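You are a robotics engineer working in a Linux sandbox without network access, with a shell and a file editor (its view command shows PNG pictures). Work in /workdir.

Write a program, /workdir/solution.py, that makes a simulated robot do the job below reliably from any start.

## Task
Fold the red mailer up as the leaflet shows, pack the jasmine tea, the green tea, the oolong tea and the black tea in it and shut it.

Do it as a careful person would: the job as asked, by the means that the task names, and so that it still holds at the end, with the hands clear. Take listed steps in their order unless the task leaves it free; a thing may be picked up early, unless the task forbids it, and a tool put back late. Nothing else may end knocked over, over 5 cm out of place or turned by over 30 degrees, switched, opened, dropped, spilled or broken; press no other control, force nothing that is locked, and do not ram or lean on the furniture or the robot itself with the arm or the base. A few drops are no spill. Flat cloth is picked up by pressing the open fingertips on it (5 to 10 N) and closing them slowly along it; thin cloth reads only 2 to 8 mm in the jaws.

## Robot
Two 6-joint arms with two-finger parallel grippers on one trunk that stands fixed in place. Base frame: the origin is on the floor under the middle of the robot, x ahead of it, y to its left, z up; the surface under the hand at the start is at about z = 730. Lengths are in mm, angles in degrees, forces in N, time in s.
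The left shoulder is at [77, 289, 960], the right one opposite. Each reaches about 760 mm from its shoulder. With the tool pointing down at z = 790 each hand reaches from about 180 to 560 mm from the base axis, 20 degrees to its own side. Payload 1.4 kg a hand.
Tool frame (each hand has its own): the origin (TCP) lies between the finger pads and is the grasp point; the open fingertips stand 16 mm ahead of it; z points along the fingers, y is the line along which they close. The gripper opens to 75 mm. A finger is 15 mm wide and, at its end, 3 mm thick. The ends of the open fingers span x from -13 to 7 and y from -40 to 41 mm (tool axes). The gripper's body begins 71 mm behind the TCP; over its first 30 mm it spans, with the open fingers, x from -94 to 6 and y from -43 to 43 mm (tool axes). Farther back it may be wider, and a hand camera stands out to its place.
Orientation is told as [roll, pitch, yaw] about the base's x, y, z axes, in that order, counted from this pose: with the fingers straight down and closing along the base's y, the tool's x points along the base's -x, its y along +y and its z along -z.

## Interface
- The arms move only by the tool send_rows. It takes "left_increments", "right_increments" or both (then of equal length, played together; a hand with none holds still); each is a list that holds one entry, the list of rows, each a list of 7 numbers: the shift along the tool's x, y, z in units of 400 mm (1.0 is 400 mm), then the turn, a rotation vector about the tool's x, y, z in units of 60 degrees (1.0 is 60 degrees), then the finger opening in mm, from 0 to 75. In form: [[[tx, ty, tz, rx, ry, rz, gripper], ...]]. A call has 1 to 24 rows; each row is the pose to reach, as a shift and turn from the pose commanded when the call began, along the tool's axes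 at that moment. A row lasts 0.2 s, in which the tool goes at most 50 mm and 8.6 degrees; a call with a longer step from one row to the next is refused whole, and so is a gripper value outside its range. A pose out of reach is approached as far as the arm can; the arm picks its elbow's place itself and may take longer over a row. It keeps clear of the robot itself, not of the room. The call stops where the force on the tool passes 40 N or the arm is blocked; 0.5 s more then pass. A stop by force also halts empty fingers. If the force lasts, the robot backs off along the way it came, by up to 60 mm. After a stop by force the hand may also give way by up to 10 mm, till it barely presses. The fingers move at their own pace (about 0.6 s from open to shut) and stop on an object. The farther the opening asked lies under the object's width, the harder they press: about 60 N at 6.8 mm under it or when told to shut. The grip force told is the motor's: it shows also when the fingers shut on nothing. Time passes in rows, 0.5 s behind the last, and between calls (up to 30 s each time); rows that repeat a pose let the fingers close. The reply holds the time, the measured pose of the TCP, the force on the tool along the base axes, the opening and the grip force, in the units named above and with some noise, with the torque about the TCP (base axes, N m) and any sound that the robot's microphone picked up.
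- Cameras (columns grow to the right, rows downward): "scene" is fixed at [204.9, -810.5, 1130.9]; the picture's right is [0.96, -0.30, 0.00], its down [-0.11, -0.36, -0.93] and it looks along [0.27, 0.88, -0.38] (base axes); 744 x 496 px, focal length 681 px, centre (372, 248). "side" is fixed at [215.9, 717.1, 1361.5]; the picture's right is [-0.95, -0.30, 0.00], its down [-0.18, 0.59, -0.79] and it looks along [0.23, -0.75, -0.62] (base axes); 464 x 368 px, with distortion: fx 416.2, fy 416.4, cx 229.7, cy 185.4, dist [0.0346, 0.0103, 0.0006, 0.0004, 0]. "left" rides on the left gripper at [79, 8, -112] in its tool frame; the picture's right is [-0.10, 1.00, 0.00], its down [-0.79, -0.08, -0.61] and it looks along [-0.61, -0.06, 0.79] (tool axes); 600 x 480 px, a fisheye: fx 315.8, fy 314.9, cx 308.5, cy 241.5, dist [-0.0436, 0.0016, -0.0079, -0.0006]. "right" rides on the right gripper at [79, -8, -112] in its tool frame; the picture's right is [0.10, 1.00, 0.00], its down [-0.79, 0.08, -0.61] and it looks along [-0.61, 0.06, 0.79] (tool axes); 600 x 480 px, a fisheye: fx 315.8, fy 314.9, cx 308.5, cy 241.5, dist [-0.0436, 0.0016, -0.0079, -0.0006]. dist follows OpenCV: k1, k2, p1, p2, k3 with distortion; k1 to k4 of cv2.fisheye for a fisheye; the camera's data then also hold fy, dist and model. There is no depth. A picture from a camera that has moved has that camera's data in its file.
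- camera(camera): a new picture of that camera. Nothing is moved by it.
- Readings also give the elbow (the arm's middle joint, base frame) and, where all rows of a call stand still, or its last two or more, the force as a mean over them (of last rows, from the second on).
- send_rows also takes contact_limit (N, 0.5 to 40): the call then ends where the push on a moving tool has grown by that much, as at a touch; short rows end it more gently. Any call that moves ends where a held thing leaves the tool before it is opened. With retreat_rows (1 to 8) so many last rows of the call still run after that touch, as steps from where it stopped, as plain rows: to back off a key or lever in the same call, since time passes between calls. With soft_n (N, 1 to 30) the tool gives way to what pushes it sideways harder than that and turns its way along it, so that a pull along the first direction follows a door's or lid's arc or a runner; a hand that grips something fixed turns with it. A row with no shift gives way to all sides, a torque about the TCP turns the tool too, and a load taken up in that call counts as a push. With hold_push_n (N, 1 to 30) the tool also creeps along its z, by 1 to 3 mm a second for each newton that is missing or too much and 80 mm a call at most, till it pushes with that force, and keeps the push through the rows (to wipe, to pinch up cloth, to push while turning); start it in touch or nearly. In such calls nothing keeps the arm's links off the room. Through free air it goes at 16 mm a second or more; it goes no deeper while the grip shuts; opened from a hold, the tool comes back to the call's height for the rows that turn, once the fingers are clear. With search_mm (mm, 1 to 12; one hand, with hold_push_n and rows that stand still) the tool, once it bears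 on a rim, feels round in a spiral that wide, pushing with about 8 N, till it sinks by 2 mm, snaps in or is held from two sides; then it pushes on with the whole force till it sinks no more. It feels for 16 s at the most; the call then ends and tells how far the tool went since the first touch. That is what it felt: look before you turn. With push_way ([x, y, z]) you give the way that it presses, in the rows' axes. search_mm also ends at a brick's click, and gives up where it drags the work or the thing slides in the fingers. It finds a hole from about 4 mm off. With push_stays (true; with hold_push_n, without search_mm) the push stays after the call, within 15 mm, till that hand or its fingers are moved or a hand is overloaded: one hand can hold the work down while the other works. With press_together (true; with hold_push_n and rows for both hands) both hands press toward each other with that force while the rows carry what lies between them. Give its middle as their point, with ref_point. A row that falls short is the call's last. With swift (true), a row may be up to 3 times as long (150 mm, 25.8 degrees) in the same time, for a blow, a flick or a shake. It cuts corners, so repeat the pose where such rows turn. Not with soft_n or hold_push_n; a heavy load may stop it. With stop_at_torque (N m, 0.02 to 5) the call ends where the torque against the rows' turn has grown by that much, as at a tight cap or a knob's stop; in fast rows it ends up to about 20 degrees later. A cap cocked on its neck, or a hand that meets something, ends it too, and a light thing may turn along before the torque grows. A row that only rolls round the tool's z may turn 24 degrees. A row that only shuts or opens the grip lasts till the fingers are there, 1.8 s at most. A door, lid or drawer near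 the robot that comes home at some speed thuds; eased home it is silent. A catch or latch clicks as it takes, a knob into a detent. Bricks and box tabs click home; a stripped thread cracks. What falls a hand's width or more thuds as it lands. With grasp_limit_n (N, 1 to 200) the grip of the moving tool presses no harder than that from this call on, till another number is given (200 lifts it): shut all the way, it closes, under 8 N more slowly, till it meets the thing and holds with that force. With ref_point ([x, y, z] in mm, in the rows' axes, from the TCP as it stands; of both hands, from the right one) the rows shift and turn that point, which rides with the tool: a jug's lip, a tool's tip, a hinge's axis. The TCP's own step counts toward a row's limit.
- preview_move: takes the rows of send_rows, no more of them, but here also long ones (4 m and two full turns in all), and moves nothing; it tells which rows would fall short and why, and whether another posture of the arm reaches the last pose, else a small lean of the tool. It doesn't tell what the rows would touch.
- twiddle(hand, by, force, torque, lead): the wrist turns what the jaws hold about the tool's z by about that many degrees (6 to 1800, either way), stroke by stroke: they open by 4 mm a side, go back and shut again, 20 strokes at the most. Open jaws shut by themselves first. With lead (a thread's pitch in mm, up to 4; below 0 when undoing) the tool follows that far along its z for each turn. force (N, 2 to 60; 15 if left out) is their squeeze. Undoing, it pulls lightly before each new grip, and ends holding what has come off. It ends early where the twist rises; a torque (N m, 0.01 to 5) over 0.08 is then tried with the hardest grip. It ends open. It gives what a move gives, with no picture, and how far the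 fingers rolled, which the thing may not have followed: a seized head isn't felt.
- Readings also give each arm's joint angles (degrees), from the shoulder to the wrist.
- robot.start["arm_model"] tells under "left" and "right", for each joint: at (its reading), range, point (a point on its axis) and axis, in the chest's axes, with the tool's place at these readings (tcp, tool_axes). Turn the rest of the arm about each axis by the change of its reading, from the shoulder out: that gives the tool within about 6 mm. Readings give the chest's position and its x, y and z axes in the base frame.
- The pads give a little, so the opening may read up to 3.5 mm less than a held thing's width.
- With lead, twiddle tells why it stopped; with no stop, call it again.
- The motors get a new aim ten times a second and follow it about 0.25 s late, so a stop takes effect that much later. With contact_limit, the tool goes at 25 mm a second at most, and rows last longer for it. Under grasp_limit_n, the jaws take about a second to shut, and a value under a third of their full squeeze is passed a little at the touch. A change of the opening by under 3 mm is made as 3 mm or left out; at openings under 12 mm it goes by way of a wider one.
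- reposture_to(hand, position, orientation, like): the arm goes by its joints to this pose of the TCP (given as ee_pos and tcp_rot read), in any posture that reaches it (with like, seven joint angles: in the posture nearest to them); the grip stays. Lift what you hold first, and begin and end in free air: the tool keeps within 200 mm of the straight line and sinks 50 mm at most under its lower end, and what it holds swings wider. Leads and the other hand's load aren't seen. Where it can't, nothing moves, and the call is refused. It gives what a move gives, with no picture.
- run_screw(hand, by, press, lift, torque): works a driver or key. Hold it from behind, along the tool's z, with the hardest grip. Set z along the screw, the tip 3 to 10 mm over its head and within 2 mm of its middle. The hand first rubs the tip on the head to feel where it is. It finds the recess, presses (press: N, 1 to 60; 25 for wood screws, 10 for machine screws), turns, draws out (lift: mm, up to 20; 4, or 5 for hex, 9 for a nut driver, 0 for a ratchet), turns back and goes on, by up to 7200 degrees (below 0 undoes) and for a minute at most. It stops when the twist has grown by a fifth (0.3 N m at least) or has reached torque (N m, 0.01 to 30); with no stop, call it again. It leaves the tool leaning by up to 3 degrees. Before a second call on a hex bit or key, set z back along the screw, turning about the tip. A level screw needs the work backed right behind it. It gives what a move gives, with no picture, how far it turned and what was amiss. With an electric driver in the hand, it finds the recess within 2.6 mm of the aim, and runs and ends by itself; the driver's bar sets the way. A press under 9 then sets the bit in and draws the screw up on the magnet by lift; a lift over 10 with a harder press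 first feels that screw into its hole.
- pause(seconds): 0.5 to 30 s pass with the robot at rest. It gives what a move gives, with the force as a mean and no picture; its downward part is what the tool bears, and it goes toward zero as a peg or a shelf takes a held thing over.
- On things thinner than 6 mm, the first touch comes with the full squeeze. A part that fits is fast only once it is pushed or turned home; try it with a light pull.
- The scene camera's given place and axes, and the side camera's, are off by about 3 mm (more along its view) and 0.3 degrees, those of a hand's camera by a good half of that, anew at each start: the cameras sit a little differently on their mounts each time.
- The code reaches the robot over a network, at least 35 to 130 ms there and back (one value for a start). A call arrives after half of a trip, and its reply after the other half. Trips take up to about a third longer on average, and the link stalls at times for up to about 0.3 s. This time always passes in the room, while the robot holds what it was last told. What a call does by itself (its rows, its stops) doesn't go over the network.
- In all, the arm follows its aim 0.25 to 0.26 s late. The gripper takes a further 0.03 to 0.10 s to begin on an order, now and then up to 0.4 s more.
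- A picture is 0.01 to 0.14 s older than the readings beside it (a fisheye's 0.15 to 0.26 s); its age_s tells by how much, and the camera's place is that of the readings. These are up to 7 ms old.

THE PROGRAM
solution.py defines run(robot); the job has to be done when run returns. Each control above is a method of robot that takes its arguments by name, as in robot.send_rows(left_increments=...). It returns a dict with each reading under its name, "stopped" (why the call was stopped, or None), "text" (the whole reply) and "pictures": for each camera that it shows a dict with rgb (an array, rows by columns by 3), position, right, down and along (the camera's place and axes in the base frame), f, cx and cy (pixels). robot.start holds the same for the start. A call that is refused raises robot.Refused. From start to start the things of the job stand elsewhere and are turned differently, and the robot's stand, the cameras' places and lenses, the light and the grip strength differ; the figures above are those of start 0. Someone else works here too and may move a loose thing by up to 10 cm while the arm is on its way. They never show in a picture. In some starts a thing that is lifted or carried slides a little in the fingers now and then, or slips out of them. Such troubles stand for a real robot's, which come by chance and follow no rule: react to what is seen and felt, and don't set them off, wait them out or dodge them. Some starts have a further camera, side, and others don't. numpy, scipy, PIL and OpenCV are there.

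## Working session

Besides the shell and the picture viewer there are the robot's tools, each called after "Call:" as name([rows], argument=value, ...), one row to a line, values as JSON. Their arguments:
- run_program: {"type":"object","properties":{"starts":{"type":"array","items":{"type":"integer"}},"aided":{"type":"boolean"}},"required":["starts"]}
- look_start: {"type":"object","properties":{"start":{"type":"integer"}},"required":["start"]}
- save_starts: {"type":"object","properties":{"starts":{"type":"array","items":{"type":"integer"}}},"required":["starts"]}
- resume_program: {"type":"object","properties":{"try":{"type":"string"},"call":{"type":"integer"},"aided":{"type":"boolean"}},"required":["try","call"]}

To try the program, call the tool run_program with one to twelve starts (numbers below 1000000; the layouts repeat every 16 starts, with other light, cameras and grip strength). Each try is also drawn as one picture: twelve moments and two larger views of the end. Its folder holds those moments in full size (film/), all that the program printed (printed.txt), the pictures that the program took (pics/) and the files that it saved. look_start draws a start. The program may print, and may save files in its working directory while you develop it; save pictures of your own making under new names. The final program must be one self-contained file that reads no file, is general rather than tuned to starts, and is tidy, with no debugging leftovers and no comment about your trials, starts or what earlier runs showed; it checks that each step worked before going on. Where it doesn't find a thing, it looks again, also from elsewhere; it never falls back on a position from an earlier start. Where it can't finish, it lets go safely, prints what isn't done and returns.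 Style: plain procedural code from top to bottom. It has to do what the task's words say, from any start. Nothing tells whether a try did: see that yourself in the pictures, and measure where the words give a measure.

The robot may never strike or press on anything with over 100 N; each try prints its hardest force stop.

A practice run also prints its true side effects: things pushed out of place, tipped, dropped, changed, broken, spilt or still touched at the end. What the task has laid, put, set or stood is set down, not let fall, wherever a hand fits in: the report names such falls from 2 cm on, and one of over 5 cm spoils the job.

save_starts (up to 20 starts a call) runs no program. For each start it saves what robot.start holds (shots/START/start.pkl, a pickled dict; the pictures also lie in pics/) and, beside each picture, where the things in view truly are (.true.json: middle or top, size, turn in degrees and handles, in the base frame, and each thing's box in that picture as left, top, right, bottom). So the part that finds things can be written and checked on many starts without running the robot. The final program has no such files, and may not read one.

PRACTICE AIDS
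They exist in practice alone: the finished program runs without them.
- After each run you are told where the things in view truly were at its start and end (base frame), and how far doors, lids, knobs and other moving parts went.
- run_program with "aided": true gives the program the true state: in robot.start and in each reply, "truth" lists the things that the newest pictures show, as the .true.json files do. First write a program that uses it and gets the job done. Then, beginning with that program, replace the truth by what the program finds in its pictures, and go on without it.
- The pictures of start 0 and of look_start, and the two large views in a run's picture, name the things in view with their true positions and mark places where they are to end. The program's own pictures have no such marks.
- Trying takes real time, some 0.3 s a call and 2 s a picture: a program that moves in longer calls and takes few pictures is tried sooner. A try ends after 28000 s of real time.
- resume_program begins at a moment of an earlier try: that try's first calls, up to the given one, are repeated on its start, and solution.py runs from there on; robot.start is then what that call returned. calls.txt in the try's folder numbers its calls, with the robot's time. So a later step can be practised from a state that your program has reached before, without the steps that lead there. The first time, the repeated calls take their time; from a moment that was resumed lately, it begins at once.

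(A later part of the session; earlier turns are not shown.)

```bash
cd /workdir; cat src/a_math.py src/b_model.py src/c_arm.py
```

```text
import re
from contextlib import suppress
from itertools import product
from types import SimpleNamespace

import cv2
import numpy as np
from scipy.optimize import least_squares
from scipy.spatial.transform import Rotation

L, R = 'left', 'right'
HANDS = (L, R)
SIDE = {L: 1, R: -1}
OTHER = {L: R, R: L}
X, Y, Z = np.eye(3)
DOWN = np.diag([-1., 1, -1])
TIP, THROAT = (2, 0, 16), (13, 0, -72)
inv, norm = np.linalg.inv, np.linalg.norm
s = SimpleNamespace()


class Trouble(Exception):
    """A move could not be made as planned."""


# ---------------------------------------------------------------- poses

def rotm(axis, angle):
    K = np.array([[0, -axis[2], axis[1]], [axis[2], 0, -axis[0]], [-axis[1], axis[0], 0]])
    return np.eye(3) + np.sin(angle) * K + (1 - np.cos(angle)) * K @ K


def turn(axis, degrees):
    return rotm(axis, np.radians(degrees))


def rotvec(M):
    v = np.array([M[2, 1] - M[1, 2], M[0, 2] - M[2, 0], M[1, 0] - M[0, 1]]) / 2
    n = norm(v)
    return v if n < 1e-9 else v / n * np.arctan2(n, (np.trace(M[:3, :3]) - 1) / 2)


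def unrotvec(v):
    n = norm(v)
    return rotm(v / n, n) if n > 1e-12 else np.eye(3)


def rigid(p, rot=np.eye(3)):
    M = np.eye(4)
    M[:3, :3], M[:3, 3] = rot, p
    return M


def twist(x):
    return rigid(x[:3], unrotvec(x[3:]))


def square(rot):
    U, _, V = np.linalg.svd(rot)
    return U @ V


def apply(M, points):
    return np.asarray(points, float) @ M[:3, :3].T + M[:3, 3]


def between(A, B, t):
    return rigid(A[:3, 3] + (B[:3, 3] - A[:3, 3]) * t, A[:3, :3] @ unrotvec(rotvec(A[:3, :3].T @ B[:3, :3]) * t))


def apart(A, B):
    return norm(A[:3, 3] - B[:3, 3]), np.degrees(norm(rotvec(A[:3, :3].T @ B[:3, :3])))


def on_table(x, y, heading):
    return rigid([x, y, s.table], turn(Z, heading))


def heading(M):
    return np.degrees(np.arctan2(M[1, 0], M[0, 0]))


def wrap(degrees, period=360):
    return (degrees + period / 2) % period - period / 2


def cos(degrees):
    return np.cos(np.radians(degrees))


def sin(degrees):
    return np.sin(np.radians(degrees))


# ---------------------------------------------------------------- the mailer
# Its frame has the origin under the middle of the floor, x toward the lid and z up.
# A panel is (parent, point of its crease, direction away from the crease, outline when flat).

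def mailer_panels():
    def whole(half):
        return half + [(u, -v) for u, v in half[::-1]]

    panels = {
        'floor': (None, None, None, whole([(-56, 92), (56, 92)])),
        'front': ('floor', (-56, 0), (-1, 0), whole([(-56, 90), (-114.5, 90), (-114.5, 10), (-111.5, 7), (-104.5, 2)])),
        'back': ('floor', (56, 0), (1, 0), whole([(56, 90), (114.7, 90)])),
        'lid': ('back', (114.7, 0), (1, 0), whole([(114.7, 83.3), (224, 83.3)])),
        'tuck': ('lid', (224, 0), (1, 0), whole([(224, 78.5), (258, 78.5), (265, 77), (272, 72.5), (276, 66), (277.5, 58)]))}
    ear = [(59, 89), (112.5, 89), (111, 116), (97, 141.3), (62, 141.3), (59, 138)]
    wing = [(118.5, 82), (120, 93), (125, 103), (135, 114), (148, 123.5), (163, 132.5), (202.5, 132.5), (218.5, 84), (218.5, 82)]
    for side, g in SIDE.items():
        for name, parent, crease, outline in (
                ('front ear', 'front', 89, [(-u, v) for u, v in ear]),
                ('back ear', 'back', 89, ear),
                ('outer', 'floor', 92, [(-57, 92), (57, 92), (57, 150.5), (-57, 150.5)]),
                ('top', side + ' outer', 150.5, [(-55, 150.5), (55, 150.5), (55, 156.3), (-55, 156.3)]),
                ('inner', side + ' top', 156.3, [(-53.5, 156.3), (53.5, 156.3), (50.7, 213.3), (-50.7, 213.3)]),
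                ('wing', 'lid', 82, wing)):
            panels[f'{side} {name}'] = (parent, (0, g * crease), (0, g), [(u, g * v) for u, v in outline])
    return panels


def flat_maps():
    """Maps of the flat blank, a pixel to the mm: which panel lies there, and how far each panel is."""
    label = np.full((900, 900), 255, np.uint8)
    far = []
    for k, panel in enumerate(PANELS.values()):
        mask = np.zeros((900, 900), np.uint8)
        cv2.fillPoly(mask, [np.int32((np.array(panel[3])[:, ::-1] + 450) * 16)], 1, shift=4)
        label[mask > 0] = k
        far.append(cv2.distanceTransform(1 - mask, cv2.DIST_L2, 5))
    return label, np.array(far)


def rim_points():
    """Points round every panel: panel number, place, outward normal, and whether the card is cut there."""
    out = []
    for k, panel in enumerate(PANELS.values()):
        A = np.array(panel[3], float)
        B = np.roll(A, -1, 0)
        sense = np.sign((A[:, 0] * B[:, 1] - A[:, 1] * B[:, 0]).sum())
        for a, b in zip(A, B):
            count = int(norm(b - a) / 5)
            n = np.array([b[1] - a[1], a[0] - b[0]]) * sense / norm(b - a)
            for t in (np.arange(count) + .5) / max(count, 1):
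                p = a + (b - a) * t
                out.append([k, *p, 1, *n, 0, LABEL[tuple(np.int32(p + n * 1.4 + 450.5))] in (255, k)])
    out = np.array(out)
    return out[:, 0].astype(int), out[:, 1:4], out[:, 4:7], out[:, 7] > 0


PANELS = mailer_panels()
NAMES = list(PANELS)
LABEL, FAR = flat_maps()
RIM_PANEL, RIM_POINT, RIM_NORMAL, RIM_CUT = rim_points()
CREASE = dict(front=1.8, tuck=1.7, ear=.52, wing=1.05)  # N mm to the degree
TEA = np.array([46., 70, 20])
# Colours as tint() gives them, counted from the table's: mean and spread.
TABLE_TINT = (0, 0, -.1), (.028, .04, .3)
TEA_TINT = {'jasmine tea': ((-.08, .115, .17), (.055, .06, .3)), 'green tea': ((-.5, -.22, -.2), (.18, .22, .7)),
            'oolong tea': ((-.46, .62, -.4), (.18, .2, .7)), 'black tea': ((.04, -.05, -1.3), (.2, .22, .3))}


def folded(angles):
    """For each panel the transform from the flat blank to where these crease angles put it."""
    out = {}
    for name, (parent, p, d, _) in PANELS.items():
        out[name] = out[parent] if parent else np.eye(4)
        if parent and angles.get(name):
            rot, p = turn([d[1], -d[0], 0], angles[name]), np.array([*p, 1.])
            out[name] = out[parent] @ rigid(p - rot @ p, rot)
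    return np.array(list(out.values()))


def lineage(name):
    """A panel and those between it and the floor."""
    return [name, *lineage(PANELS[name][0])] if name else []


def carried(name, angles):
    return folded(angles)[NAMES.index(name)]


def card_distance(points, folds):
    """Distance from each point (mailer frame) to each panel."""
    q = (points[None] - folds[:, None, :3, 3]) @ folds[:, :3, :3]
    i = np.clip(q[..., :2] + 450.5, 0, 899).astype(int)
    return np.hypot(FAR[np.arange(len(folds))[:, None], i[..., 0], i[..., 1]], q[..., 2] - 1) - 1


# ---------------------------------------------------------------- the arms

JOINTS = [0, 1, 3, 4, 5, 6]
STIFFNESS = np.array([80, 80, 80, 10, 10, 10.])
PLAY = np.radians([.18, 0, 0, 0, .13, .1])
SAG = np.radians([0, 0, .1, .3, .1, 0])
FINGER = np.array([(5.5, 14.5), (-1.5, 14.5), (5, 5), (-10, 5), (4, -5), (-8, -5), (-18, -5), (3, -15), (-12, -15), (-26, -15),
                   (2, -27), (-18, -27), (-38, -27), (0, -39), (-25, -39), (-55, -39), (-2, -51), (-25, -51), (-50, -51),
                   (-75, -48), (-95, -51)])
PALM = np.array([(x, y, -76, 16) for x in (-80, -56, -32, -8) for y in (-30, 0, 30)] + [(-72, 0, -98, 18)]
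                + [(-44, 0, z, 31) for z in (-100, -125, -150)] + [(15, 0, -122, 8), (45, 0, -122, 8), (85, 0, -120, 22)])


def read_chain(start, h):
    m = start['arm_model'][h]
    chest = rigid(np.round(start['chest position']), square(np.array(start['chest axes']).T))
    axes = np.array(m['axis'])[JOINTS] @ chest[:3, :3].T
    return SimpleNamespace(zero=np.radians(m['at'])[JOINTS], points=apply(chest, m['point'])[JOINTS],
                           axes=axes / norm(axes, axis=1)[:, None],
                           tool=chest @ rigid(m['tcp'], square(np.array(m['tool_axes']).T)))


def corrected(chain, offsets, base):
    return SimpleNamespace(zero=chain.zero - offsets, points=apply(base, chain.points),
                           axes=chain.axes @ base[:3, :3].T, tool=base @ chain.tool)


def forward(chain, q):
    """Tool pose, and the places and directions of the joint axes."""
    rot, shift, points, axes = np.eye(3), np.zeros(3), [], []
    for axis, point, angle in zip(chain.axes, chain.points, q - chain.zero):
        axes.append(rot @ axis)
        points.append(rot @ point + shift)
        step = rotm(axis, angle)
        shift = shift + rot @ (point - step @ point)
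        rot = rot @ step
    return rigid(shift, rot) @ chain.tool, np.array(points), np.array(axes)


def jacobian(chain, q):
    M, points, axes = forward(chain, q)
    return M, np.vstack([np.cross(axes, M[:3, 3] - points).T, axes.T])


def inverse(chain, M, q):
    """Joint angles near q for the tool pose M; None where there are none."""
    weight = np.array([1, 1, 1, 200, 200, 200.])
    for _ in range(30):
        F, J = jacobian(chain, q)
        e = np.r_[M[:3, 3] - F[:3, 3], rotvec(M[:3, :3] @ F[:3, :3].T)] * weight
        if np.abs(e).max() < .02:
            return q
        J = J * weight[:, None]
        d = np.linalg.solve(J.T @ J + np.eye(6) * 4, J.T @ e)
        q = q + d * min(1, .4 / np.abs(d).max())
    return None


def gravity(chain, q):
    """Torque (N m) of the arm's weight about each joint."""
    M, P, axes = forward(chain, q)
    centres = np.array([(P[1] + P[2]) / 2, (P[2] + P[3]) / 2, P[4], M[:3] @ [-35, 0, -110, 1]])
    masses = np.array([1.2, 1, .8, 1]) * (np.arange(6)[:, None] <= [1, 2, 3, 5])
    return -np.cross(axes, masses @ centres - masses.sum(1)[:, None] * P)[:, 2] / 102


def spare(a, q):
    """Degrees left to the nearest joint limit."""
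    return -99 if q is None else np.degrees(np.minimum(q - a.range[:, 0], a.range[:, 1] - q)).min()


def posture(h, M):
    """Joint angles for the true tool pose M, in the arm's usual posture."""
    a = s.arm[h]
    wrist = M[:3] @ [-44, 0, -150, 1] - a.read.points[0]
    q = np.radians([0, 35, 95, 45, 90, 0])
    q[0] = -np.arctan2(wrist[1], wrist[0])
    F, _, axes = forward(a.true, q)
    q[5] = np.clip(rotvec(M[:3, :3] @ F[:3, :3].T) @ axes[5], -2, 2)
    return inverse(a.true, M, q)


def within_limits(h, q):
    """Joint angles that keep the fingertips where q has them, with the wrist turned back from its limits."""
    a = s.arm[h]
    if spare(a, q) < -12:
        raise Trouble(f'the {h} hand cannot take that pose')
    goal, kept = apply(forward(a.true, q)[0], TIP), np.clip(q, *(a.range + np.radians([4.5, -4.5])).T)
    for _ in range(4 * (kept != q).any()):
        M, points, axes = forward(a.true, kept)
        kept[:3] += np.linalg.solve(np.cross(axes[:3], apply(M, TIP) - points[:3]).T, goal - apply(M, TIP))
    return kept


def hand_balls(gap):
    """Balls (x, y, z, radius) that fill the gripper and its camera, in the tool frame."""
    r = np.minimum((3 + (14.5 - FINGER[:, 1]) * .28) / 2, np.interp(FINGER[:, 0], [-95, -50], [6, 11]))
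    rails = [(x, g * max(54 - gap / 2, 30), -78, 8) for x in (-6, -82) for g in (-1, 1)]
    return np.vstack([np.c_[FINGER[:, 0], g * (gap / 2 + r), FINGER[:, 1], r] for g in (-1, 1)] + [PALM, rails])


def arm_balls(chain, q, gap):
    M, P, axes = forward(chain, q)
    hand = hand_balls(gap)
    out = axes[4] * np.sign(axes[4] @ (P[4] - P[5]))
    links = [(*(P[4] + out * k), 31) for k in (-35, -5, 20)] + [(*((P[3] + P[4]) / 2), 35)]
    links += [(*(P[3] + (P[2] - P[3]) * k), 42) for k in np.linspace(0, 1, 6)]
    return np.vstack([np.c_[apply(M, hand[:, :3]), hand[:, 3]], links])


def balls_now(h):
    a = s.arm[h]
    return arm_balls(a.true, a.q, a.gap)


def upper_arm(h):
    points = forward(s.arm[h].true, s.arm[h].q)[1]
    return np.c_[np.linspace(points[1], points[2], 8), np.full(8, 42)]


def ball_gap(A, B):
    return (norm(A[:, None, :3] - B[None, :, :3], axis=2) - A[:, None, 3] - B[None, :, 3]).min()


def room(balls, other, folds):
    """Distances from an arm to the other arm, the robot's stand, the leaflet, the table, the mailer and the teas."""
    p, r = balls[:, :3], balls[:, 3]
    height = p[:, 2] - s.table
    out = {'arm': ball_gap(balls, other) - 10,
           'stand': (np.hypot(np.maximum(p[:, 0] - 170, 0), np.maximum(p[:, 2] - 850, 0)) - r).min(),
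           'leaflet': (s.far + .4 * height - p[:, 0] - r).min(),
           'table': (height - r).min(),
           'mailer': (card_distance(apply(inv(s.box), p), folds) - r).min()}
    for name, place in s.teas.items():
        out[name] = (norm(np.maximum(np.abs(apply(inv(place), p) - [0, 0, 10]) - TEA / 2, 0), axis=1) - r).min()
    return out


def ease(h, poses, gap=40, but=None):
    """How well an arm takes these poses: the least of the degrees to a joint's limit and the mm to anything in the way."""
    a, q, least = s.arm[h], None, 99
    beyond = max(0, s.teas[but][0, 3] + 60 - s.far) if but else 0
    for M in poses:
        q = posture(h, M) if q is None else inverse(a.true, M, q)
        if spare(a, q) < 0:
            return -99
        gaps = room(arm_balls(a.true, q, gap), np.zeros((1, 4)), np.eye(4)[None])
        least = min(least, spare(a, q), np.degrees(q[2]) - 38, gaps['stand'], gaps['leaflet'] + beyond,
                    *(gaps[name] + 9 for name in s.teas if name != but))
    return least


# ---------------------------------------------------------------- talking to the robot

def reading(reply, h):
    rot = Rotation.from_euler('xyz', reply[h + '_tcp_rot'], degrees=True).as_matrix()
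    return rigid(reply[h + '_ee_pos'], rot @ DOWN)


def camera_pose(picture):
    return rigid(picture['position'], square(np.stack([picture[k] for k in ('right', 'down', 'along')], 1)))


def note(reply):
    """Keep the reply, and where the joints truly stand, with their play and sag."""
    s.reply = reply
    s.heard += reply['text'].lower().count('click')
    for h, a in s.arm.items():
        rough = np.radians(reply[h + '_joint angles'])[JOINTS]
        q = inverse(a.read, reading(reply, h), rough)
        q = rough if q is None else q
        a.play = np.clip(a.play - (q - a.motors), -PLAY, PLAY)
        a.motors = q
        a.q = q + a.play + SAG * gravity(a.read, q)


def call(name, **arguments):
    try:
        reply = getattr(s.robot, name)(**arguments)
    except s.robot.Refused as refusal:
        raise Trouble(f'{name} was refused: {refusal}')
    if name != 'camera':
        note(reply)
    return reply


def tool(h):
    return forward(s.arm[h].true, s.arm[h].q)[0]


def tip(h, point=TIP):
    """Where a point of the tool is, in the mailer's frame."""
    return apply(inv(s.box) @ tool(h), point)


def opening(h):
    return s.reply[h + '_finger_gap']


def rest(h):
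    """Drop the push of a hand and make its commanded pose known again."""
    a, M = s.arm[h], reading(s.reply, h)
    call('reposture_to', hand=h, position=M[:3, 3].tolist(),
         orientation=Rotation.from_matrix(M[:3, :3] @ DOWN).as_euler('xyz', degrees=True).tolist())
    a.command, a.aim, a.aim_q, a.force, a.way = M, tool(h), a.q, np.zeros(3), np.zeros(6)


def begin(robot):
    start = robot.start
    s.robot, s.arm, s.heard, s.table, s.angles, s.teas, s.sightings = robot, {}, 0, 730., {}, {}, []
    s.far, s.calibrated, s.curled, s.latched, s.packed, s.missed = 650, False, set(), set(), [], []
    s.fixed = {c: camera_pose(p) for c, p in start['pictures'].items() if c not in HANDS}
    for h in HANDS:
        chain, mount = read_chain(start, h), inv(reading(start, h)) @ camera_pose(start['pictures'][h])
        s.arm[h] = SimpleNamespace(read=chain, true=chain, range=np.radians(start['arm_model'][h]['range'])[JOINTS],
                                   motors=np.radians(start[h + '_joint angles'])[JOINTS], play=np.zeros(6),
                                   gap=start[h + '_finger_gap'], lever=TIP, holds=None, told_mount=mount, mount=mount)
    note(start)
    for h in HANDS:
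        rest(h)


def send(plans, **options):
    """Turn planned joint angles into rows and send them. The robot's stop for a thing that has left the jaws is passed
    over where they are not meant to hold anything, and so is its stop for a blocked arm at the end of a wanted press."""
    poses = [{h: (forward(s.arm[h].read, row.told)[0], row.gap) for h, row in zip(plans, rows)} for rows in zip(*plans.values())]
    pressing, repeats = any(rows[-1].force.any() or s.arm[h].holds for h, rows in plans.items()), 0
    while poses:
        rows, last = [], {h: s.arm[h].command for h in plans}
        for i, pose in enumerate(poses):
            parts = int(max(max(np.divide(apart(last[h], pose[h][0]), (48, 8.3))) for h in plans)) + 1
            rows += [(i + (k + 1) // parts, {h: (between(last[h], M, (k + 1) / parts), gap) for h, (M, gap) in pose.items()})
                     for k in range(parts)]
            last = {h: pose[h][0] for h in plans}
        rows, arguments = rows[:24], {}
        for h in plans:
            steps = [(inv(s.arm[h].command) @ row[h][0], row[h][1]) for _, row in rows]
            arguments[h + '_increments'] = [[[*(D[:3, 3] / 400).tolist(), *(np.degrees(rotvec(D)) / 60).tolist(), float(np.clip(gap, 0, 75))]
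                                             for D, gap in steps]]
        reply = call('send_rows', **arguments, **options)
        stop = re.search(r'stopped in row (\d+)', reply['text'])
        done, end = rows[min(int(stop[1]), len(rows)) - 1 if stop else -1]
        parted = 'left the tool' in reply['text'] and not any(s.arm[h].holds for h in plans)
        pressed = 'was blocked' in reply['text'] and pressing and end is rows[-1][1]
        for h in plans:
            s.arm[h].command, s.arm[h].gap = end[h][0], end[h][1]
        idle = {h: a.command for h, a in s.arm.items() if h not in plans and a.force.any() and reply['stopped']}
        for h, a in s.arm.items() if reply['stopped'] else ():
            a.command = reading(reply, h)
        if 'short by' in reply['text'] or reply['stopped'] and not parted and not pressed:
            raise Trouble(f"the move ended early: {reply['stopped'] or 'out of reach'}")
        for h, M in idle.items():
            a = s.arm[h]
            send({h: [SimpleNamespace(told=inverse(a.read, M, a.motors), gap=a.gap, force=a.force)]})
        again = parted or pressed and not repeats and 'hold_push_n' not in options
        poses, repeats = poses[min(done, len(poses) - 1) if again else done:], repeats + pressed


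def plan(h, path, gaps=None, forces=None, hold=1, lever=None, against=None):
    """Commands that lead the tool through true poses. They run ahead by the joints' friction, by the forces wanted at
    the tool's point lever, and by what it takes to withstand the pushes (place, force) listed in against."""
    a = s.arm[h]
    count = len(path)
    lever = a.lever if lever is None else lever

    def per_row(value, now):
        value = np.array(now if value is None else value, float)
        if value.ndim == np.ndim(now):
            value = np.linspace(now, value, count + 1)[1:]
        return list(value) + [value[-1]] * (count + hold - len(value))

    q, rows = a.aim_q, []
    since, way = q if a.force.any() else a.q, a.way
    for i, (M, gap, force) in enumerate(zip(list(path) + [path[-1]] * hold, per_row(gaps, a.gap), per_row(forces, a.force))):
        q = within_limits(h, inverse(a.true, M, q))
        moving = np.abs(q - since) > np.radians(.12)
        way = np.where(moving, np.sign(q - since), way * (.6 if i < count else 1))
        since = np.where(moving, q, since)
        load = gravity(a.true, q)
        friction = np.radians([.4, .35, .3, .9, .95, 1] + np.abs(load) * [0, .1, .11, .25, 1, 0])
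        wrench = np.r_[force, np.cross(M[:3, :3] @ lever, force)]
        if against:
            place, push = against[min(i, count - 1)]
            wrench -= np.r_[push, np.cross(place - M[:3, 3], push)]
        told = q - SAG * load + way * (friction + PLAY) + jacobian(a.true, q)[1].T @ wrench / 1000 / STIFFNESS
        told = np.clip(told, *(a.range + np.radians([1.3, -1.3])).T)
        rows.append(SimpleNamespace(aim=M, q=q, told=told, gap=gap, force=force, lever=lever, way=way))
    return rows


def play(plans, **options):
    """Run the plans of one hand or of both."""
    for i in range(len(next(iter(plans.values())))):
        true, told = [], []
        for h, a in s.arm.items():
            row = plans[h][i] if h in plans else SimpleNamespace(q=a.q, told=a.motors, gap=a.gap)
            true.append(arm_balls(a.true, row.q, row.gap))
            told.append(arm_balls(a.read, row.told, row.gap))
        if min(ball_gap(*true), ball_gap(*told) + 15) < 3:
            raise Trouble('the hands would meet')
    send(plans, **options)
    for h, rows in plans.items():
        a, end = s.arm[h], rows[-1]
        a.aim, a.aim_q, a.force, a.lever, a.way = end.aim, end.q, end.force, end.lever, end.way
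    for h, a in s.arm.items():
        if a.holds and opening(h) < .7:
            raise Trouble(f'the {h} hand has lost the {a.holds[0]}')


def follow(h, path, gaps=None, forces=None, hold=1, lever=None, **options):
    play({h: plan(h, path, gaps, forces, hold, lever)}, **options)


def go(h, *poses, step=30, gap=None, force=None, hold=1, **options):
    """Straight moves through the poses, at most step mm to a row."""
    path, A = [], s.arm[h].aim
    for B in poses:
        count = int(max(np.divide(apart(A, B), (step, 6)))) + 1
        path += [between(A, B, (i + 1) / count) for i in range(count)]
        A = B
    follow(h, path, gap, force, hold, **options)


def backed(M, back=0, up=0):
    """The tool pose M drawn back along the fingers and lifted."""
    return rigid([0, 0, up]) @ M @ rigid([0, 0, -back])


def travel(h, M, gap=None, hold=2):
    """A free move to M by way of the joints, round whatever is known to be in the way."""
    a = s.arm[h]
    gap = a.gap if gap is None else gap
    first, last = a.aim_q, within_limits(h, posture(h, M))
    if norm(first - last) < .01 and gap == a.gap:
        return
    if tool(OTHER[h])[2, 3] > s.table + 240 and ball_gap(arm_balls(a.true, last, gap), balls_now(OTHER[h])) < 60:
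        travel(OTHER[h], rigid([290, -SIDE[h] * 430, 1010], turn(Y, -25) @ DOWN))
    other, folds = balls_now(OTHER[h]), folded(s.angles)

    def free(q):
        balls = arm_balls(a.true, q, max(gap, a.gap, 46 * bool(a.holds)))
        if a.holds:
            corners = apply(forward(a.true, q)[0] @ inv(a.holds[1]), [(x, y, 10) for x in (-13, 13) for y in (-25, 0, 25)])
            balls = np.vstack([balls, np.c_[corners, np.full(6, 12)]])
        return np.array(list(room(balls, other, folds).values()))

    def leg(p, q, step):
        count = int(max(np.divide(apart(forward(a.true, p)[0], forward(a.true, q)[0]), (step, step / 6)).max(),
                        np.degrees(np.abs(q - p).max()) * 6 / step)) + 1
        return list(np.linspace(p, q, count + 1)[1:])

    ends = [(forward(a.true, q)[0], free(q)) for q in (first, last)]

    def passable(p, q):
        for k in leg(p, q, 18)[::-1]:
            here = forward(a.true, k)[0]
            need = np.minimum(20, np.min([gaps - 2 + .1 * apart(end, here)[0] for end, gaps in ends], 0))
            if (free(k) < need).any():
                return False
        return True

    def detours(end):
        poses = [backed(end, back, up) for back, up in ((0, 30), (40, 0), (20, 60), (80, 0), (50, 110), (120, 40), (0, 170))]
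        return [q for q in (posture(h, P) for P in poses) if spare(a, q) > 4]

    route = [first, last]
    if not passable(first, last):
        outs = [first] + [q for q in detours(ends[0][0]) if passable(first, q)]
        ins = [last] + [q for q in detours(ends[1][0]) if passable(q, last)]
        pairs = sorted(((p, q) for p in outs for q in ins), key=lambda pq: norm(pq[0] - first) + norm(pq[1] - last))
        route = next(([first, p, q, last] for p, q in pairs if passable(p, q)), None)
        for height in (900, 970):
            for y in (150, 300, 420):
                via = posture(h, rigid([360, SIDE[h] * y, height], turn(Y, -20) @ DOWN)) if route is None else None
                p = None if via is None else next((p for p in outs if passable(p, via)), None)
                q = None if p is None else next((q for q in ins if passable(via, q)), None)
                route = route if q is None else [first, p, via, q, last]
        if route is None:
            raise Trouble(f'no free way for the {h} hand')
    joints = [k for p, q in zip(route, route[1:]) if p is not q for k in leg(p, q, 40) + [q]]
    follow(h, [forward(a.true, q)[0] for q in joints], gap, np.zeros(3), hold)


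def attitude(h, yaw=0, pitch=0, lean=0):
    """Yaw turns the fingers' sloping side inward, pitch points them toward that side, lean points them inward."""
    return turn(Z, -SIDE[h] * yaw) @ turn(Y, -pitch) @ turn(X, -SIDE[h] * lean)


def at(p, rot, point=TIP, frame=None):
    """The tool pose that has the given point of the tool at p of the mailer's frame."""
    rot = rot @ DOWN
    return (s.box if frame is None else frame) @ rigid(np.array(p, float) - rot @ point, rot)


def pointing(azimuth, tilt, spin=0):
    """The fingers tilted from straight down toward an azimuth, after a spin about the vertical."""
    return turn(Z, azimuth) @ turn(Y, -tilt) @ turn(Z, spin - azimuth)


def grasp(name, along, reach, slant=0, toe=1):
    """The tool round a panel of the flat blank: the tips reach mm from its crease, the fingers slanted along the crease."""
    _, p, d, _ = PANELS[name]
    d = np.array([*d, 0.])
    e = np.abs(np.cross(Z, d))
    x, z = -toe * (e * cos(slant) + d * sin(slant)), e * sin(slant) - d * cos(slant)
    rot = np.stack([x, np.cross(z, x), z], 1)
    return rigid([*p, 1] + d * reach + e * along - rot @ TIP, rot)
```

```bash
cd /workdir; cat src/e_job.py src/g_run.py
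```

```text
# ---------------------------------------------------------------- basic moves

def bend(name):
    return s.angles.get(name, 0)


def aimed(h, azimuth, tilt, spin):
    """An attitude given for the left hand, mirrored for the right."""
    return pointing(SIDE[h] * azimuth, tilt, SIDE[h] * spin)


def park(h):
    travel(h, rigid([330, SIDE[h] * 230, 1010], turn(Y, -25) @ turn(X, -SIDE[h] * 10) @ DOWN))


def grip(h, force):
    """Shut the jaws with that force, wait till they stand still, and tell their opening."""
    go(h, s.arm[h].aim, gap=[0], hold=2, grasp_limit_n=force)
    for _ in range(5):
        before = opening(h)
        call('pause', seconds=.5)
        if before - opening(h) < .5:
            break
    return opening(h)


def estimate(views, box, angles, unsure, loose):
    """The mailer's place and creases that fit the views: sought near box and, if that fits badly, far and wide."""
    fits = []
    for span in (0, 120):
        place, bent = scan_mailer(views, box, angles, {n: unsure.get(n, 3) for n in loose}, span)
        fine = {n: min(unsure.get(n, 5), 5) for n in loose if n in unsure or bent[n] != angles.get(n, 0)}
        fits.append(fit_mailer(views, place, bent, (4, 4, 2), fine, (1, .3), (8, 6, 4, 3)))
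        if fits[-1].quality > .72:
            break
    return max(fits, key=lambda fit: fit.quality - .05 * (fit is not fits[0]))


def loose_creases():
    fast = {f'{h} {n}' for h in s.latched for n in ('outer', 'inner', 'front ear', 'back ear')} | {'left top', 'right top'}
    fast |= {n for a in s.arm.values() if a.holds and a.holds[0] in PANELS for n in lineage(a.holds[0]) if 'inner' in n or 'outer' in n}
    return [n for n in NAMES[1:] if n not in fast and (len(s.latched) < 2 or n not in ('front', 'back'))]


def survey(hands, unsure=None, views=()):
    """Look, and bring the mailer's place and its creases up to date; unsure tells by how much a crease may be off."""
    fit = estimate([*views, *map(snap, (*s.fixed, *hands))], s.box, s.angles, unsure or {}, loose_creases())
    if fit.quality < .4:
        raise Trouble('the mailer does not look as it should')
    fit.moved = max(np.divide(apart(s.box, fit.box), (12, 5))) > 1
    s.box, s.angles = fit.box, fit.angles
    for h, a in s.arm.items():
        if a.holds and a.holds[0] in PANELS and apart(s.box @ carried(a.holds[0], s.angles) @ a.holds[1], a.aim)[0] > 18:
            raise Trouble(f'the mailer has slid in the {h} hand')
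    return fit


def approach(h, pose, gap, unsure=None):
    """Travel to a pose given in the mailer's frame, and look from there whether the mailer is still where it was."""
    for _ in range(3):
        travel(h, s.box @ pose, gap, hold=3)
        if not survey([h], unsure).moved:
            return
    raise Trouble('the mailer does not keep its place')


def local(M):
    return inv(s.box) @ M


def require(name, least):
    if bend(name) < least:
        raise Trouble(f'the crease of the {name} stands at only {bend(name):.0f} degrees')


def lever_pose(foot, inward, rot, roll, gap, up=0):
    """The hand with its inner fingertip on foot, rolled about that tip so that the outer finger rises."""
    side = np.sign((rot @ DOWN)[:, 1] @ inward)
    return at(np.array([*foot[:2], 2 + up]), turn(np.cross(Z, inward), roll) @ rot, (5, side * gap / 2, 16))


def wrench(h, name, foot, width, rot, rolls):
    """Crease a flat flap with one hand: a fingertip pins the card at foot and the other finger lifts the flap's edge.
    Where that finger slips over the edge, it is dipped lower at the next stroke."""
    inward = -np.array([*PANELS[name][2], 0.])
    side = np.sign((rot @ DOWN)[:, 1] @ inward)
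    foot, shift, dip, strokes = np.array([*foot, 0.]), np.zeros(3), -1.8, list(rolls)

    def pose(roll, gap, up=0):
        return lever_pose(foot + shift, inward, rot, roll, gap, up)

    approach(h, local(pose(-10, 72, 55)), 72)
    go(h, pose(0, 72, 25), hold=2)
    while strokes and dip > -7:
        for _ in range(3):
            go(h, pose(dip, 72, -1), step=8, gap=[72])
            go(h, pose(dip, 72), force=-Z * 10.3 / max(norm(rot[:2, 2]), .515), lever=(2, side * 28, 16), hold=2)
            miss = (tip(h, (5, side * 36, 16)) - foot) * [1, 1, 0]
            if abs(miss @ inward) < 3 and norm(miss) < 9:
                break
            shift -= miss * .8
            go(h, pose(0, 72, 6), force=[np.zeros(3)])
        roll = strokes[0] / 2
        path = [pose(dip, width)] * 8 + [pose(k, width) for k in np.linspace(dip, roll, int(roll / 6) + 2)[1:]]
        follow(h, path, [0], lever=(4, side * 29, 16), hold=0, grasp_limit_n=8)
        gap = opening(h)
        if gap > .55 * width:
            roll = strokes.pop(0)
            go(h, pose(roll, gap), lever=(5, side * gap / 2, 16), hold=0)
        else:
            dip -= 1.5
        trace('top', h, (5, side * (opening(h) / 2 + 1), 16))
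        go(h, pose(roll, 72, 3), gap=[72], force=np.zeros(3), hold=2)
        shift -= miss * .8
        go(h, pose(0, 72, 6), hold=0)
    go(h, pose(-10, 72, 55), hold=2)
    s.angles[name] = .6 * rolls[-1]
    survey([h], {name: 15})
    require(name, .5 * rolls[-1])


def sprung(most):
    """Where a crease comes to rest after it has been bent that far."""
    return max(0, .58 * (most - 15))


def arc(name, along, radius, keys, point=TIP):
    """Tool poses that lead a point of the tool along a panel's outer face as it turns; keys are (angle, attitude)."""
    _, p, d, _ = PANELS[name]
    spot = np.array([*p, -1.]) + np.array([*d, 0]) * radius + np.abs([d[1], d[0], 0]) * along
    poses, forces = [], []
    for (a, A), (b, B) in zip(keys, keys[1:]):
        count = int(max(abs(b - a) / 11, np.degrees(norm(rotvec(A.T @ B))) / 6)) + 1
        for t in np.arange(len(poses) > 0, count + 1) / count:
            angle = a + (b - a) * t
            C = carried(name, {**s.angles, name: angle})
            spring = max(0, angle - max(bend(name), sprung(max(k for k, _ in keys) if b < a else angle)))
            poses.append(at(apply(C, spot), A @ unrotvec(rotvec(A.T @ B) * t), point))
            forces.append(s.box[:3, :3] @ C[:3, 2] * CREASE[name.split()[-1]] * (spring + min(spring, 15)) / radius)
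    return poses, forces


def push(h, poses, forces, point=TIP, hold=0):
    """Lead a point of the tool along poses with these forces, while a hand that holds the mailer braces against them."""
    plans, other = {h: plan(h, poses, forces=forces, lever=point, hold=hold)}, s.arm[OTHER[h]]
    if other.holds:
        pushes = [(apply(M, point), force * [1, 1, 0]) for M, force in zip(poses, forces)]
        plans[OTHER[h]] = plan(OTHER[h], [other.aim] * len(poses), hold=hold, against=pushes)
    play(plans)


def lead(h, poses, forces, point=TIP):
    """Push along poses, and every few rows shift the path by what the finger has lagged. Tells the last shift."""
    shift = np.zeros(3)
    for rows in np.array_split(np.arange(len(poses)), (len(poses) + 2) // 3) + [[-1]]:
        push(h, [rigid(shift) @ poses[i] for i in rows], [forces[i] for i in rows], point, hold=1)
        lag = apply(poses[rows[-1]], point) - apply(tool(h), point)
        shift += .8 * lag
        shift *= min(1, 20 / norm(shift))
    return shift


def overfold(h, name, along, radius, keys, point=TIP):
    """Push a panel over with a fingertip, far enough for its crease to stay upright, and let it come back."""
    poses, forces = arc(name, along, radius, keys, point)
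    top = int(np.argmax(norm(forces, axis=1))) + 1
    shift = lead(h, poses[:top], forces[:top], point)
    trace('over', h, point)
    push(h, [rigid(shift * k) @ M for k, M in zip(np.linspace(.7, 0, len(poses) - top), poses[top:])], forces[top:], point)
    s.angles[name] = max(bend(name), sprung(max(k for k, _ in keys)))


def sweep(h, name, along, radius, table):
    """Bring the shut fingers behind a flap from its free edge and overfold it; the table holds (angle, *attitude)."""
    angles, attitudes = zip(*[(row[0], aimed(h, *row[1:])) for row in table])
    start = max(angles[0], min(bend(name), 80) - 20)
    k = max(1, np.searchsorted(angles[:np.argmax(angles)], start + 1))
    first = between(rigid(0, attitudes[k - 1]), rigid(0, attitudes[k]), (start - angles[k - 1]) / (angles[k] - angles[k - 1]))
    keys = [(start, first[:3, :3]), *zip(angles[k:], attitudes[k:])]
    travel(h, backed(arc(name, along, 62, keys)[0][0], 10, 10), 0)
    go(h, *(arc(name, along, r, keys)[0][0] for r in (62, radius)), step=12)
    overfold(h, name, along, radius, keys)
    go(h, backed(s.arm[h].aim, 55, 10), force=np.zeros(3), hold=2)


def fold(h, name, along, radius, table, enough):
    """Sweep a flap over till its crease is seen to stay at enough degrees."""
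    parent = PANELS[name][0]
    for _ in range(3):
        if bend(name) < enough:
            sweep(h, name, along, radius, table)
            if 'ear' in name and bend(name) > 70 and not s.latched:
                s.angles[parent] -= 12
            survey([h], {name: 10, parent: 8 if 'ear' in name else 4})
    require(name, enough - 6)


def mixed(first, last, t):
    return {n: first.get(n, 0) * (1 - t) + last.get(n, first.get(n, 0)) * t for n in {**first, **last}}


def clear_of_table(M, gap, height=8):
    """The tool pose M, lifted so far that the open hand keeps that height above the table."""
    balls = hand_balls(gap)
    return backed(M, up=max(0, s.table + height - (apply(M, balls[:, :3])[:, 2] - balls[:, 3]).min()))


def take(h, name, G, angles=None, way=None, gap=30, force=40, unsure=None):
    """Bring the open jaws round a panel, along the fingers or from the given way, and grip it with its creases at angles."""
    def poses():
        M = s.box @ carried(name, {**s.angles, **(angles or {})}) @ G
        inside = clear_of_table(M, gap)
        return M, inside, backed(inside, 40) if way is None else rigid(s.box[:3, :3] @ way) @ inside

    approach(h, local(backed(poses()[2], up=15)), gap, unsure)
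    M, inside, outside = poses()
    go(h, backed(outside, up=3), inside, step=10, hold=2)
    grip(h, force)
    go(h, M, hold=1)
    trace('took', h)
    if not .7 < opening(h) < 12:
        raise Trouble(f'the {h} hand has missed the {name}')
    s.angles.update(angles or {})
    s.arm[h].holds = name, G


def held_path(h, angles, box, count):
    name, G = s.arm[h].holds
    return [between(s.box, box, t) @ carried(name, mixed(s.angles, angles, t)) @ G for t in np.arange(1, count + 1) / count]


def swing(hands, angles, box=None, hold=1, down=0):
    """Bend creases to these angles, and slide the mailer to box, by the panels that the hands hold."""
    box = s.box if box is None else box
    count = int(max(sum(abs(v - bend(n)) for n, v in angles.items()) / 7, *np.divide(apart(s.box, box), (20, 4)))) + 1
    play({h: plan(h, held_path(h, angles, box, count), forces=[-Z * down], hold=hold, lever=(0, 0, 0)) for h in hands})
    s.box = box
    s.angles.update(angles)
    trace('swung', hands[0])


def anchor(h, force=9):
    """Press the side that the hand holds down on the table."""
    go(h, s.arm[h].aim, force=-Z * force, lever=(2, 0, 42), hold=2)


def regrip(h, G, force):
    """Loosen the jaws, turn them on the panel to the grasp G and grip again."""
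    name = s.arm[h].holds[0]
    s.arm[h].holds = None
    go(h, s.arm[h].aim, gap=[14], hold=0)
    B = s.box @ carried(name, s.angles) @ G
    shift = rigid(TIP)
    follow(h, [between(s.arm[h].aim @ shift, B @ shift, t) @ inv(shift) for t in np.arange(1, 9) / 8])
    if grip(h, force) < .7:
        raise Trouble(f'the {h} hand has lost the {name}')
    s.arm[h].holds = name, G


def let_go(h, gap=30, back=45, up=10):
    """Stop pushing, open the jaws and draw them back."""
    a = s.arm[h]
    a.holds = None
    if a.force.any():
        go(h, a.aim, force=np.zeros(3), hold=1)
    go(h, a.aim, gap=[gap], hold=0)
    go(h, backed(a.aim, back, up), step=15, hold=1)


def trace(*what):
    pass


# ---------------------------------------------------------------- the job

def put_down(h):
    """Set the tea that a hand holds on a free spot of the table."""
    name, level = s.arm[h].holds
    spots = [on_table(x, SIDE[h] * y, 0) for x in (380, 440, 500) for y in (200, 260)]
    spot = min(spots, key=lambda M: crowding(name, M) + max(0, 190 - norm(local(M)[:2, 3])))
    M = max((spot @ rigid(0, turn(Z, yaw)) @ level for yaw in (90, -90)), key=lambda P: ease(h, [P], 56))
    travel(h, backed(M, 10, 40))
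    go(h, M, step=5, hold=2)


def stand_clear():
    """Stop pushing, set down or let go what the hands hold, and draw them back."""
    for h in HANDS:
        rest(h)
    for h, a in s.arm.items():
        if a.holds and a.holds[0] in TEA_TINT and opening(h) > 30:
            put_down(h)
        a.holds = None
        for back, up in ((55, 20), (20, 55), (0, 70)) if tool(h)[2, 3] < s.table + 240 else ():
            with suppress(Trouble):
                let_go(h, min(75, max(36, opening(h) + 12)), back, up)
                break
    for h in HANDS:
        park(h)


def look_round():
    """Survey the mailer from several sides, with every loose crease in doubt."""
    views = []
    for h in HANDS:
        if h not in s.latched and bend(h + ' top') > 20:
            s.angles.update({h + ' outer': 60, h + ' top': 45, h + ' inner': 75})
        for position, rot in (([400, SIDE[h] * 210, 930], attitude(h, 0, 20, 35)), ([320, SIDE[h] * 90, 930], attitude(h, 20, 5))):
            travel(h, rigid(position, rot @ DOWN), 75, hold=3)
            views.append(snap(h))
        park(h)
    survey((), {name: 12 for name in loose_creases()}, views)


def persist(step, *arguments):
    """Do a step; where it goes wrong, let go, look afresh and take it up again from what is seen."""
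    for tries_left in (3, 2, 1, 0):
        try:
            if tries_left < 3:
                stand_clear()
                if s.calibrated:
                    look_round()
            return step(*arguments)
        except Trouble as trouble:
            if not tries_left:
                raise
            trace(f'TROUBLE {trouble}')


def curl_sides():
    for side in (s.first, OTHER[s.first]):
        if side not in s.curled or max(np.divide(apart(s.box, station(40, 6, s.work_x)), (40, 15))) > 1:
            curl_side(side)


STEPS = [('find the mailer', find_and_calibrate), ('make room', make_room), ('crease the sides', curl_sides),
         ('raise the back wall', raise_back), ('raise the front wall', raise_front),
         ('fold the left ears', left_ears), ('fold the right ears', right_ears),
         ('roll in the left wall', left_wall), ('roll in the right wall', right_wall),
         *((f'pack the {name}', pack, name) for name in TEA_TINT),
         ('fold the flaps of the lid', fold_flaps), ('fold the last wing', fold_last_wing), ('shut the lid', shut, L)]


def run(robot):
    begin(robot)
    for k, (_, *step) in enumerate(STEPS):
        try:
            persist(*step)
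        except Trouble as trouble:
            print(f'Stopped because {trouble}. Not done: ' + ', '.join(title for title, *_ in STEPS[k:]) + '.')
            with suppress(Trouble):
                stand_clear()
            return
    print('The mailer is folded, packed and shut.')
```

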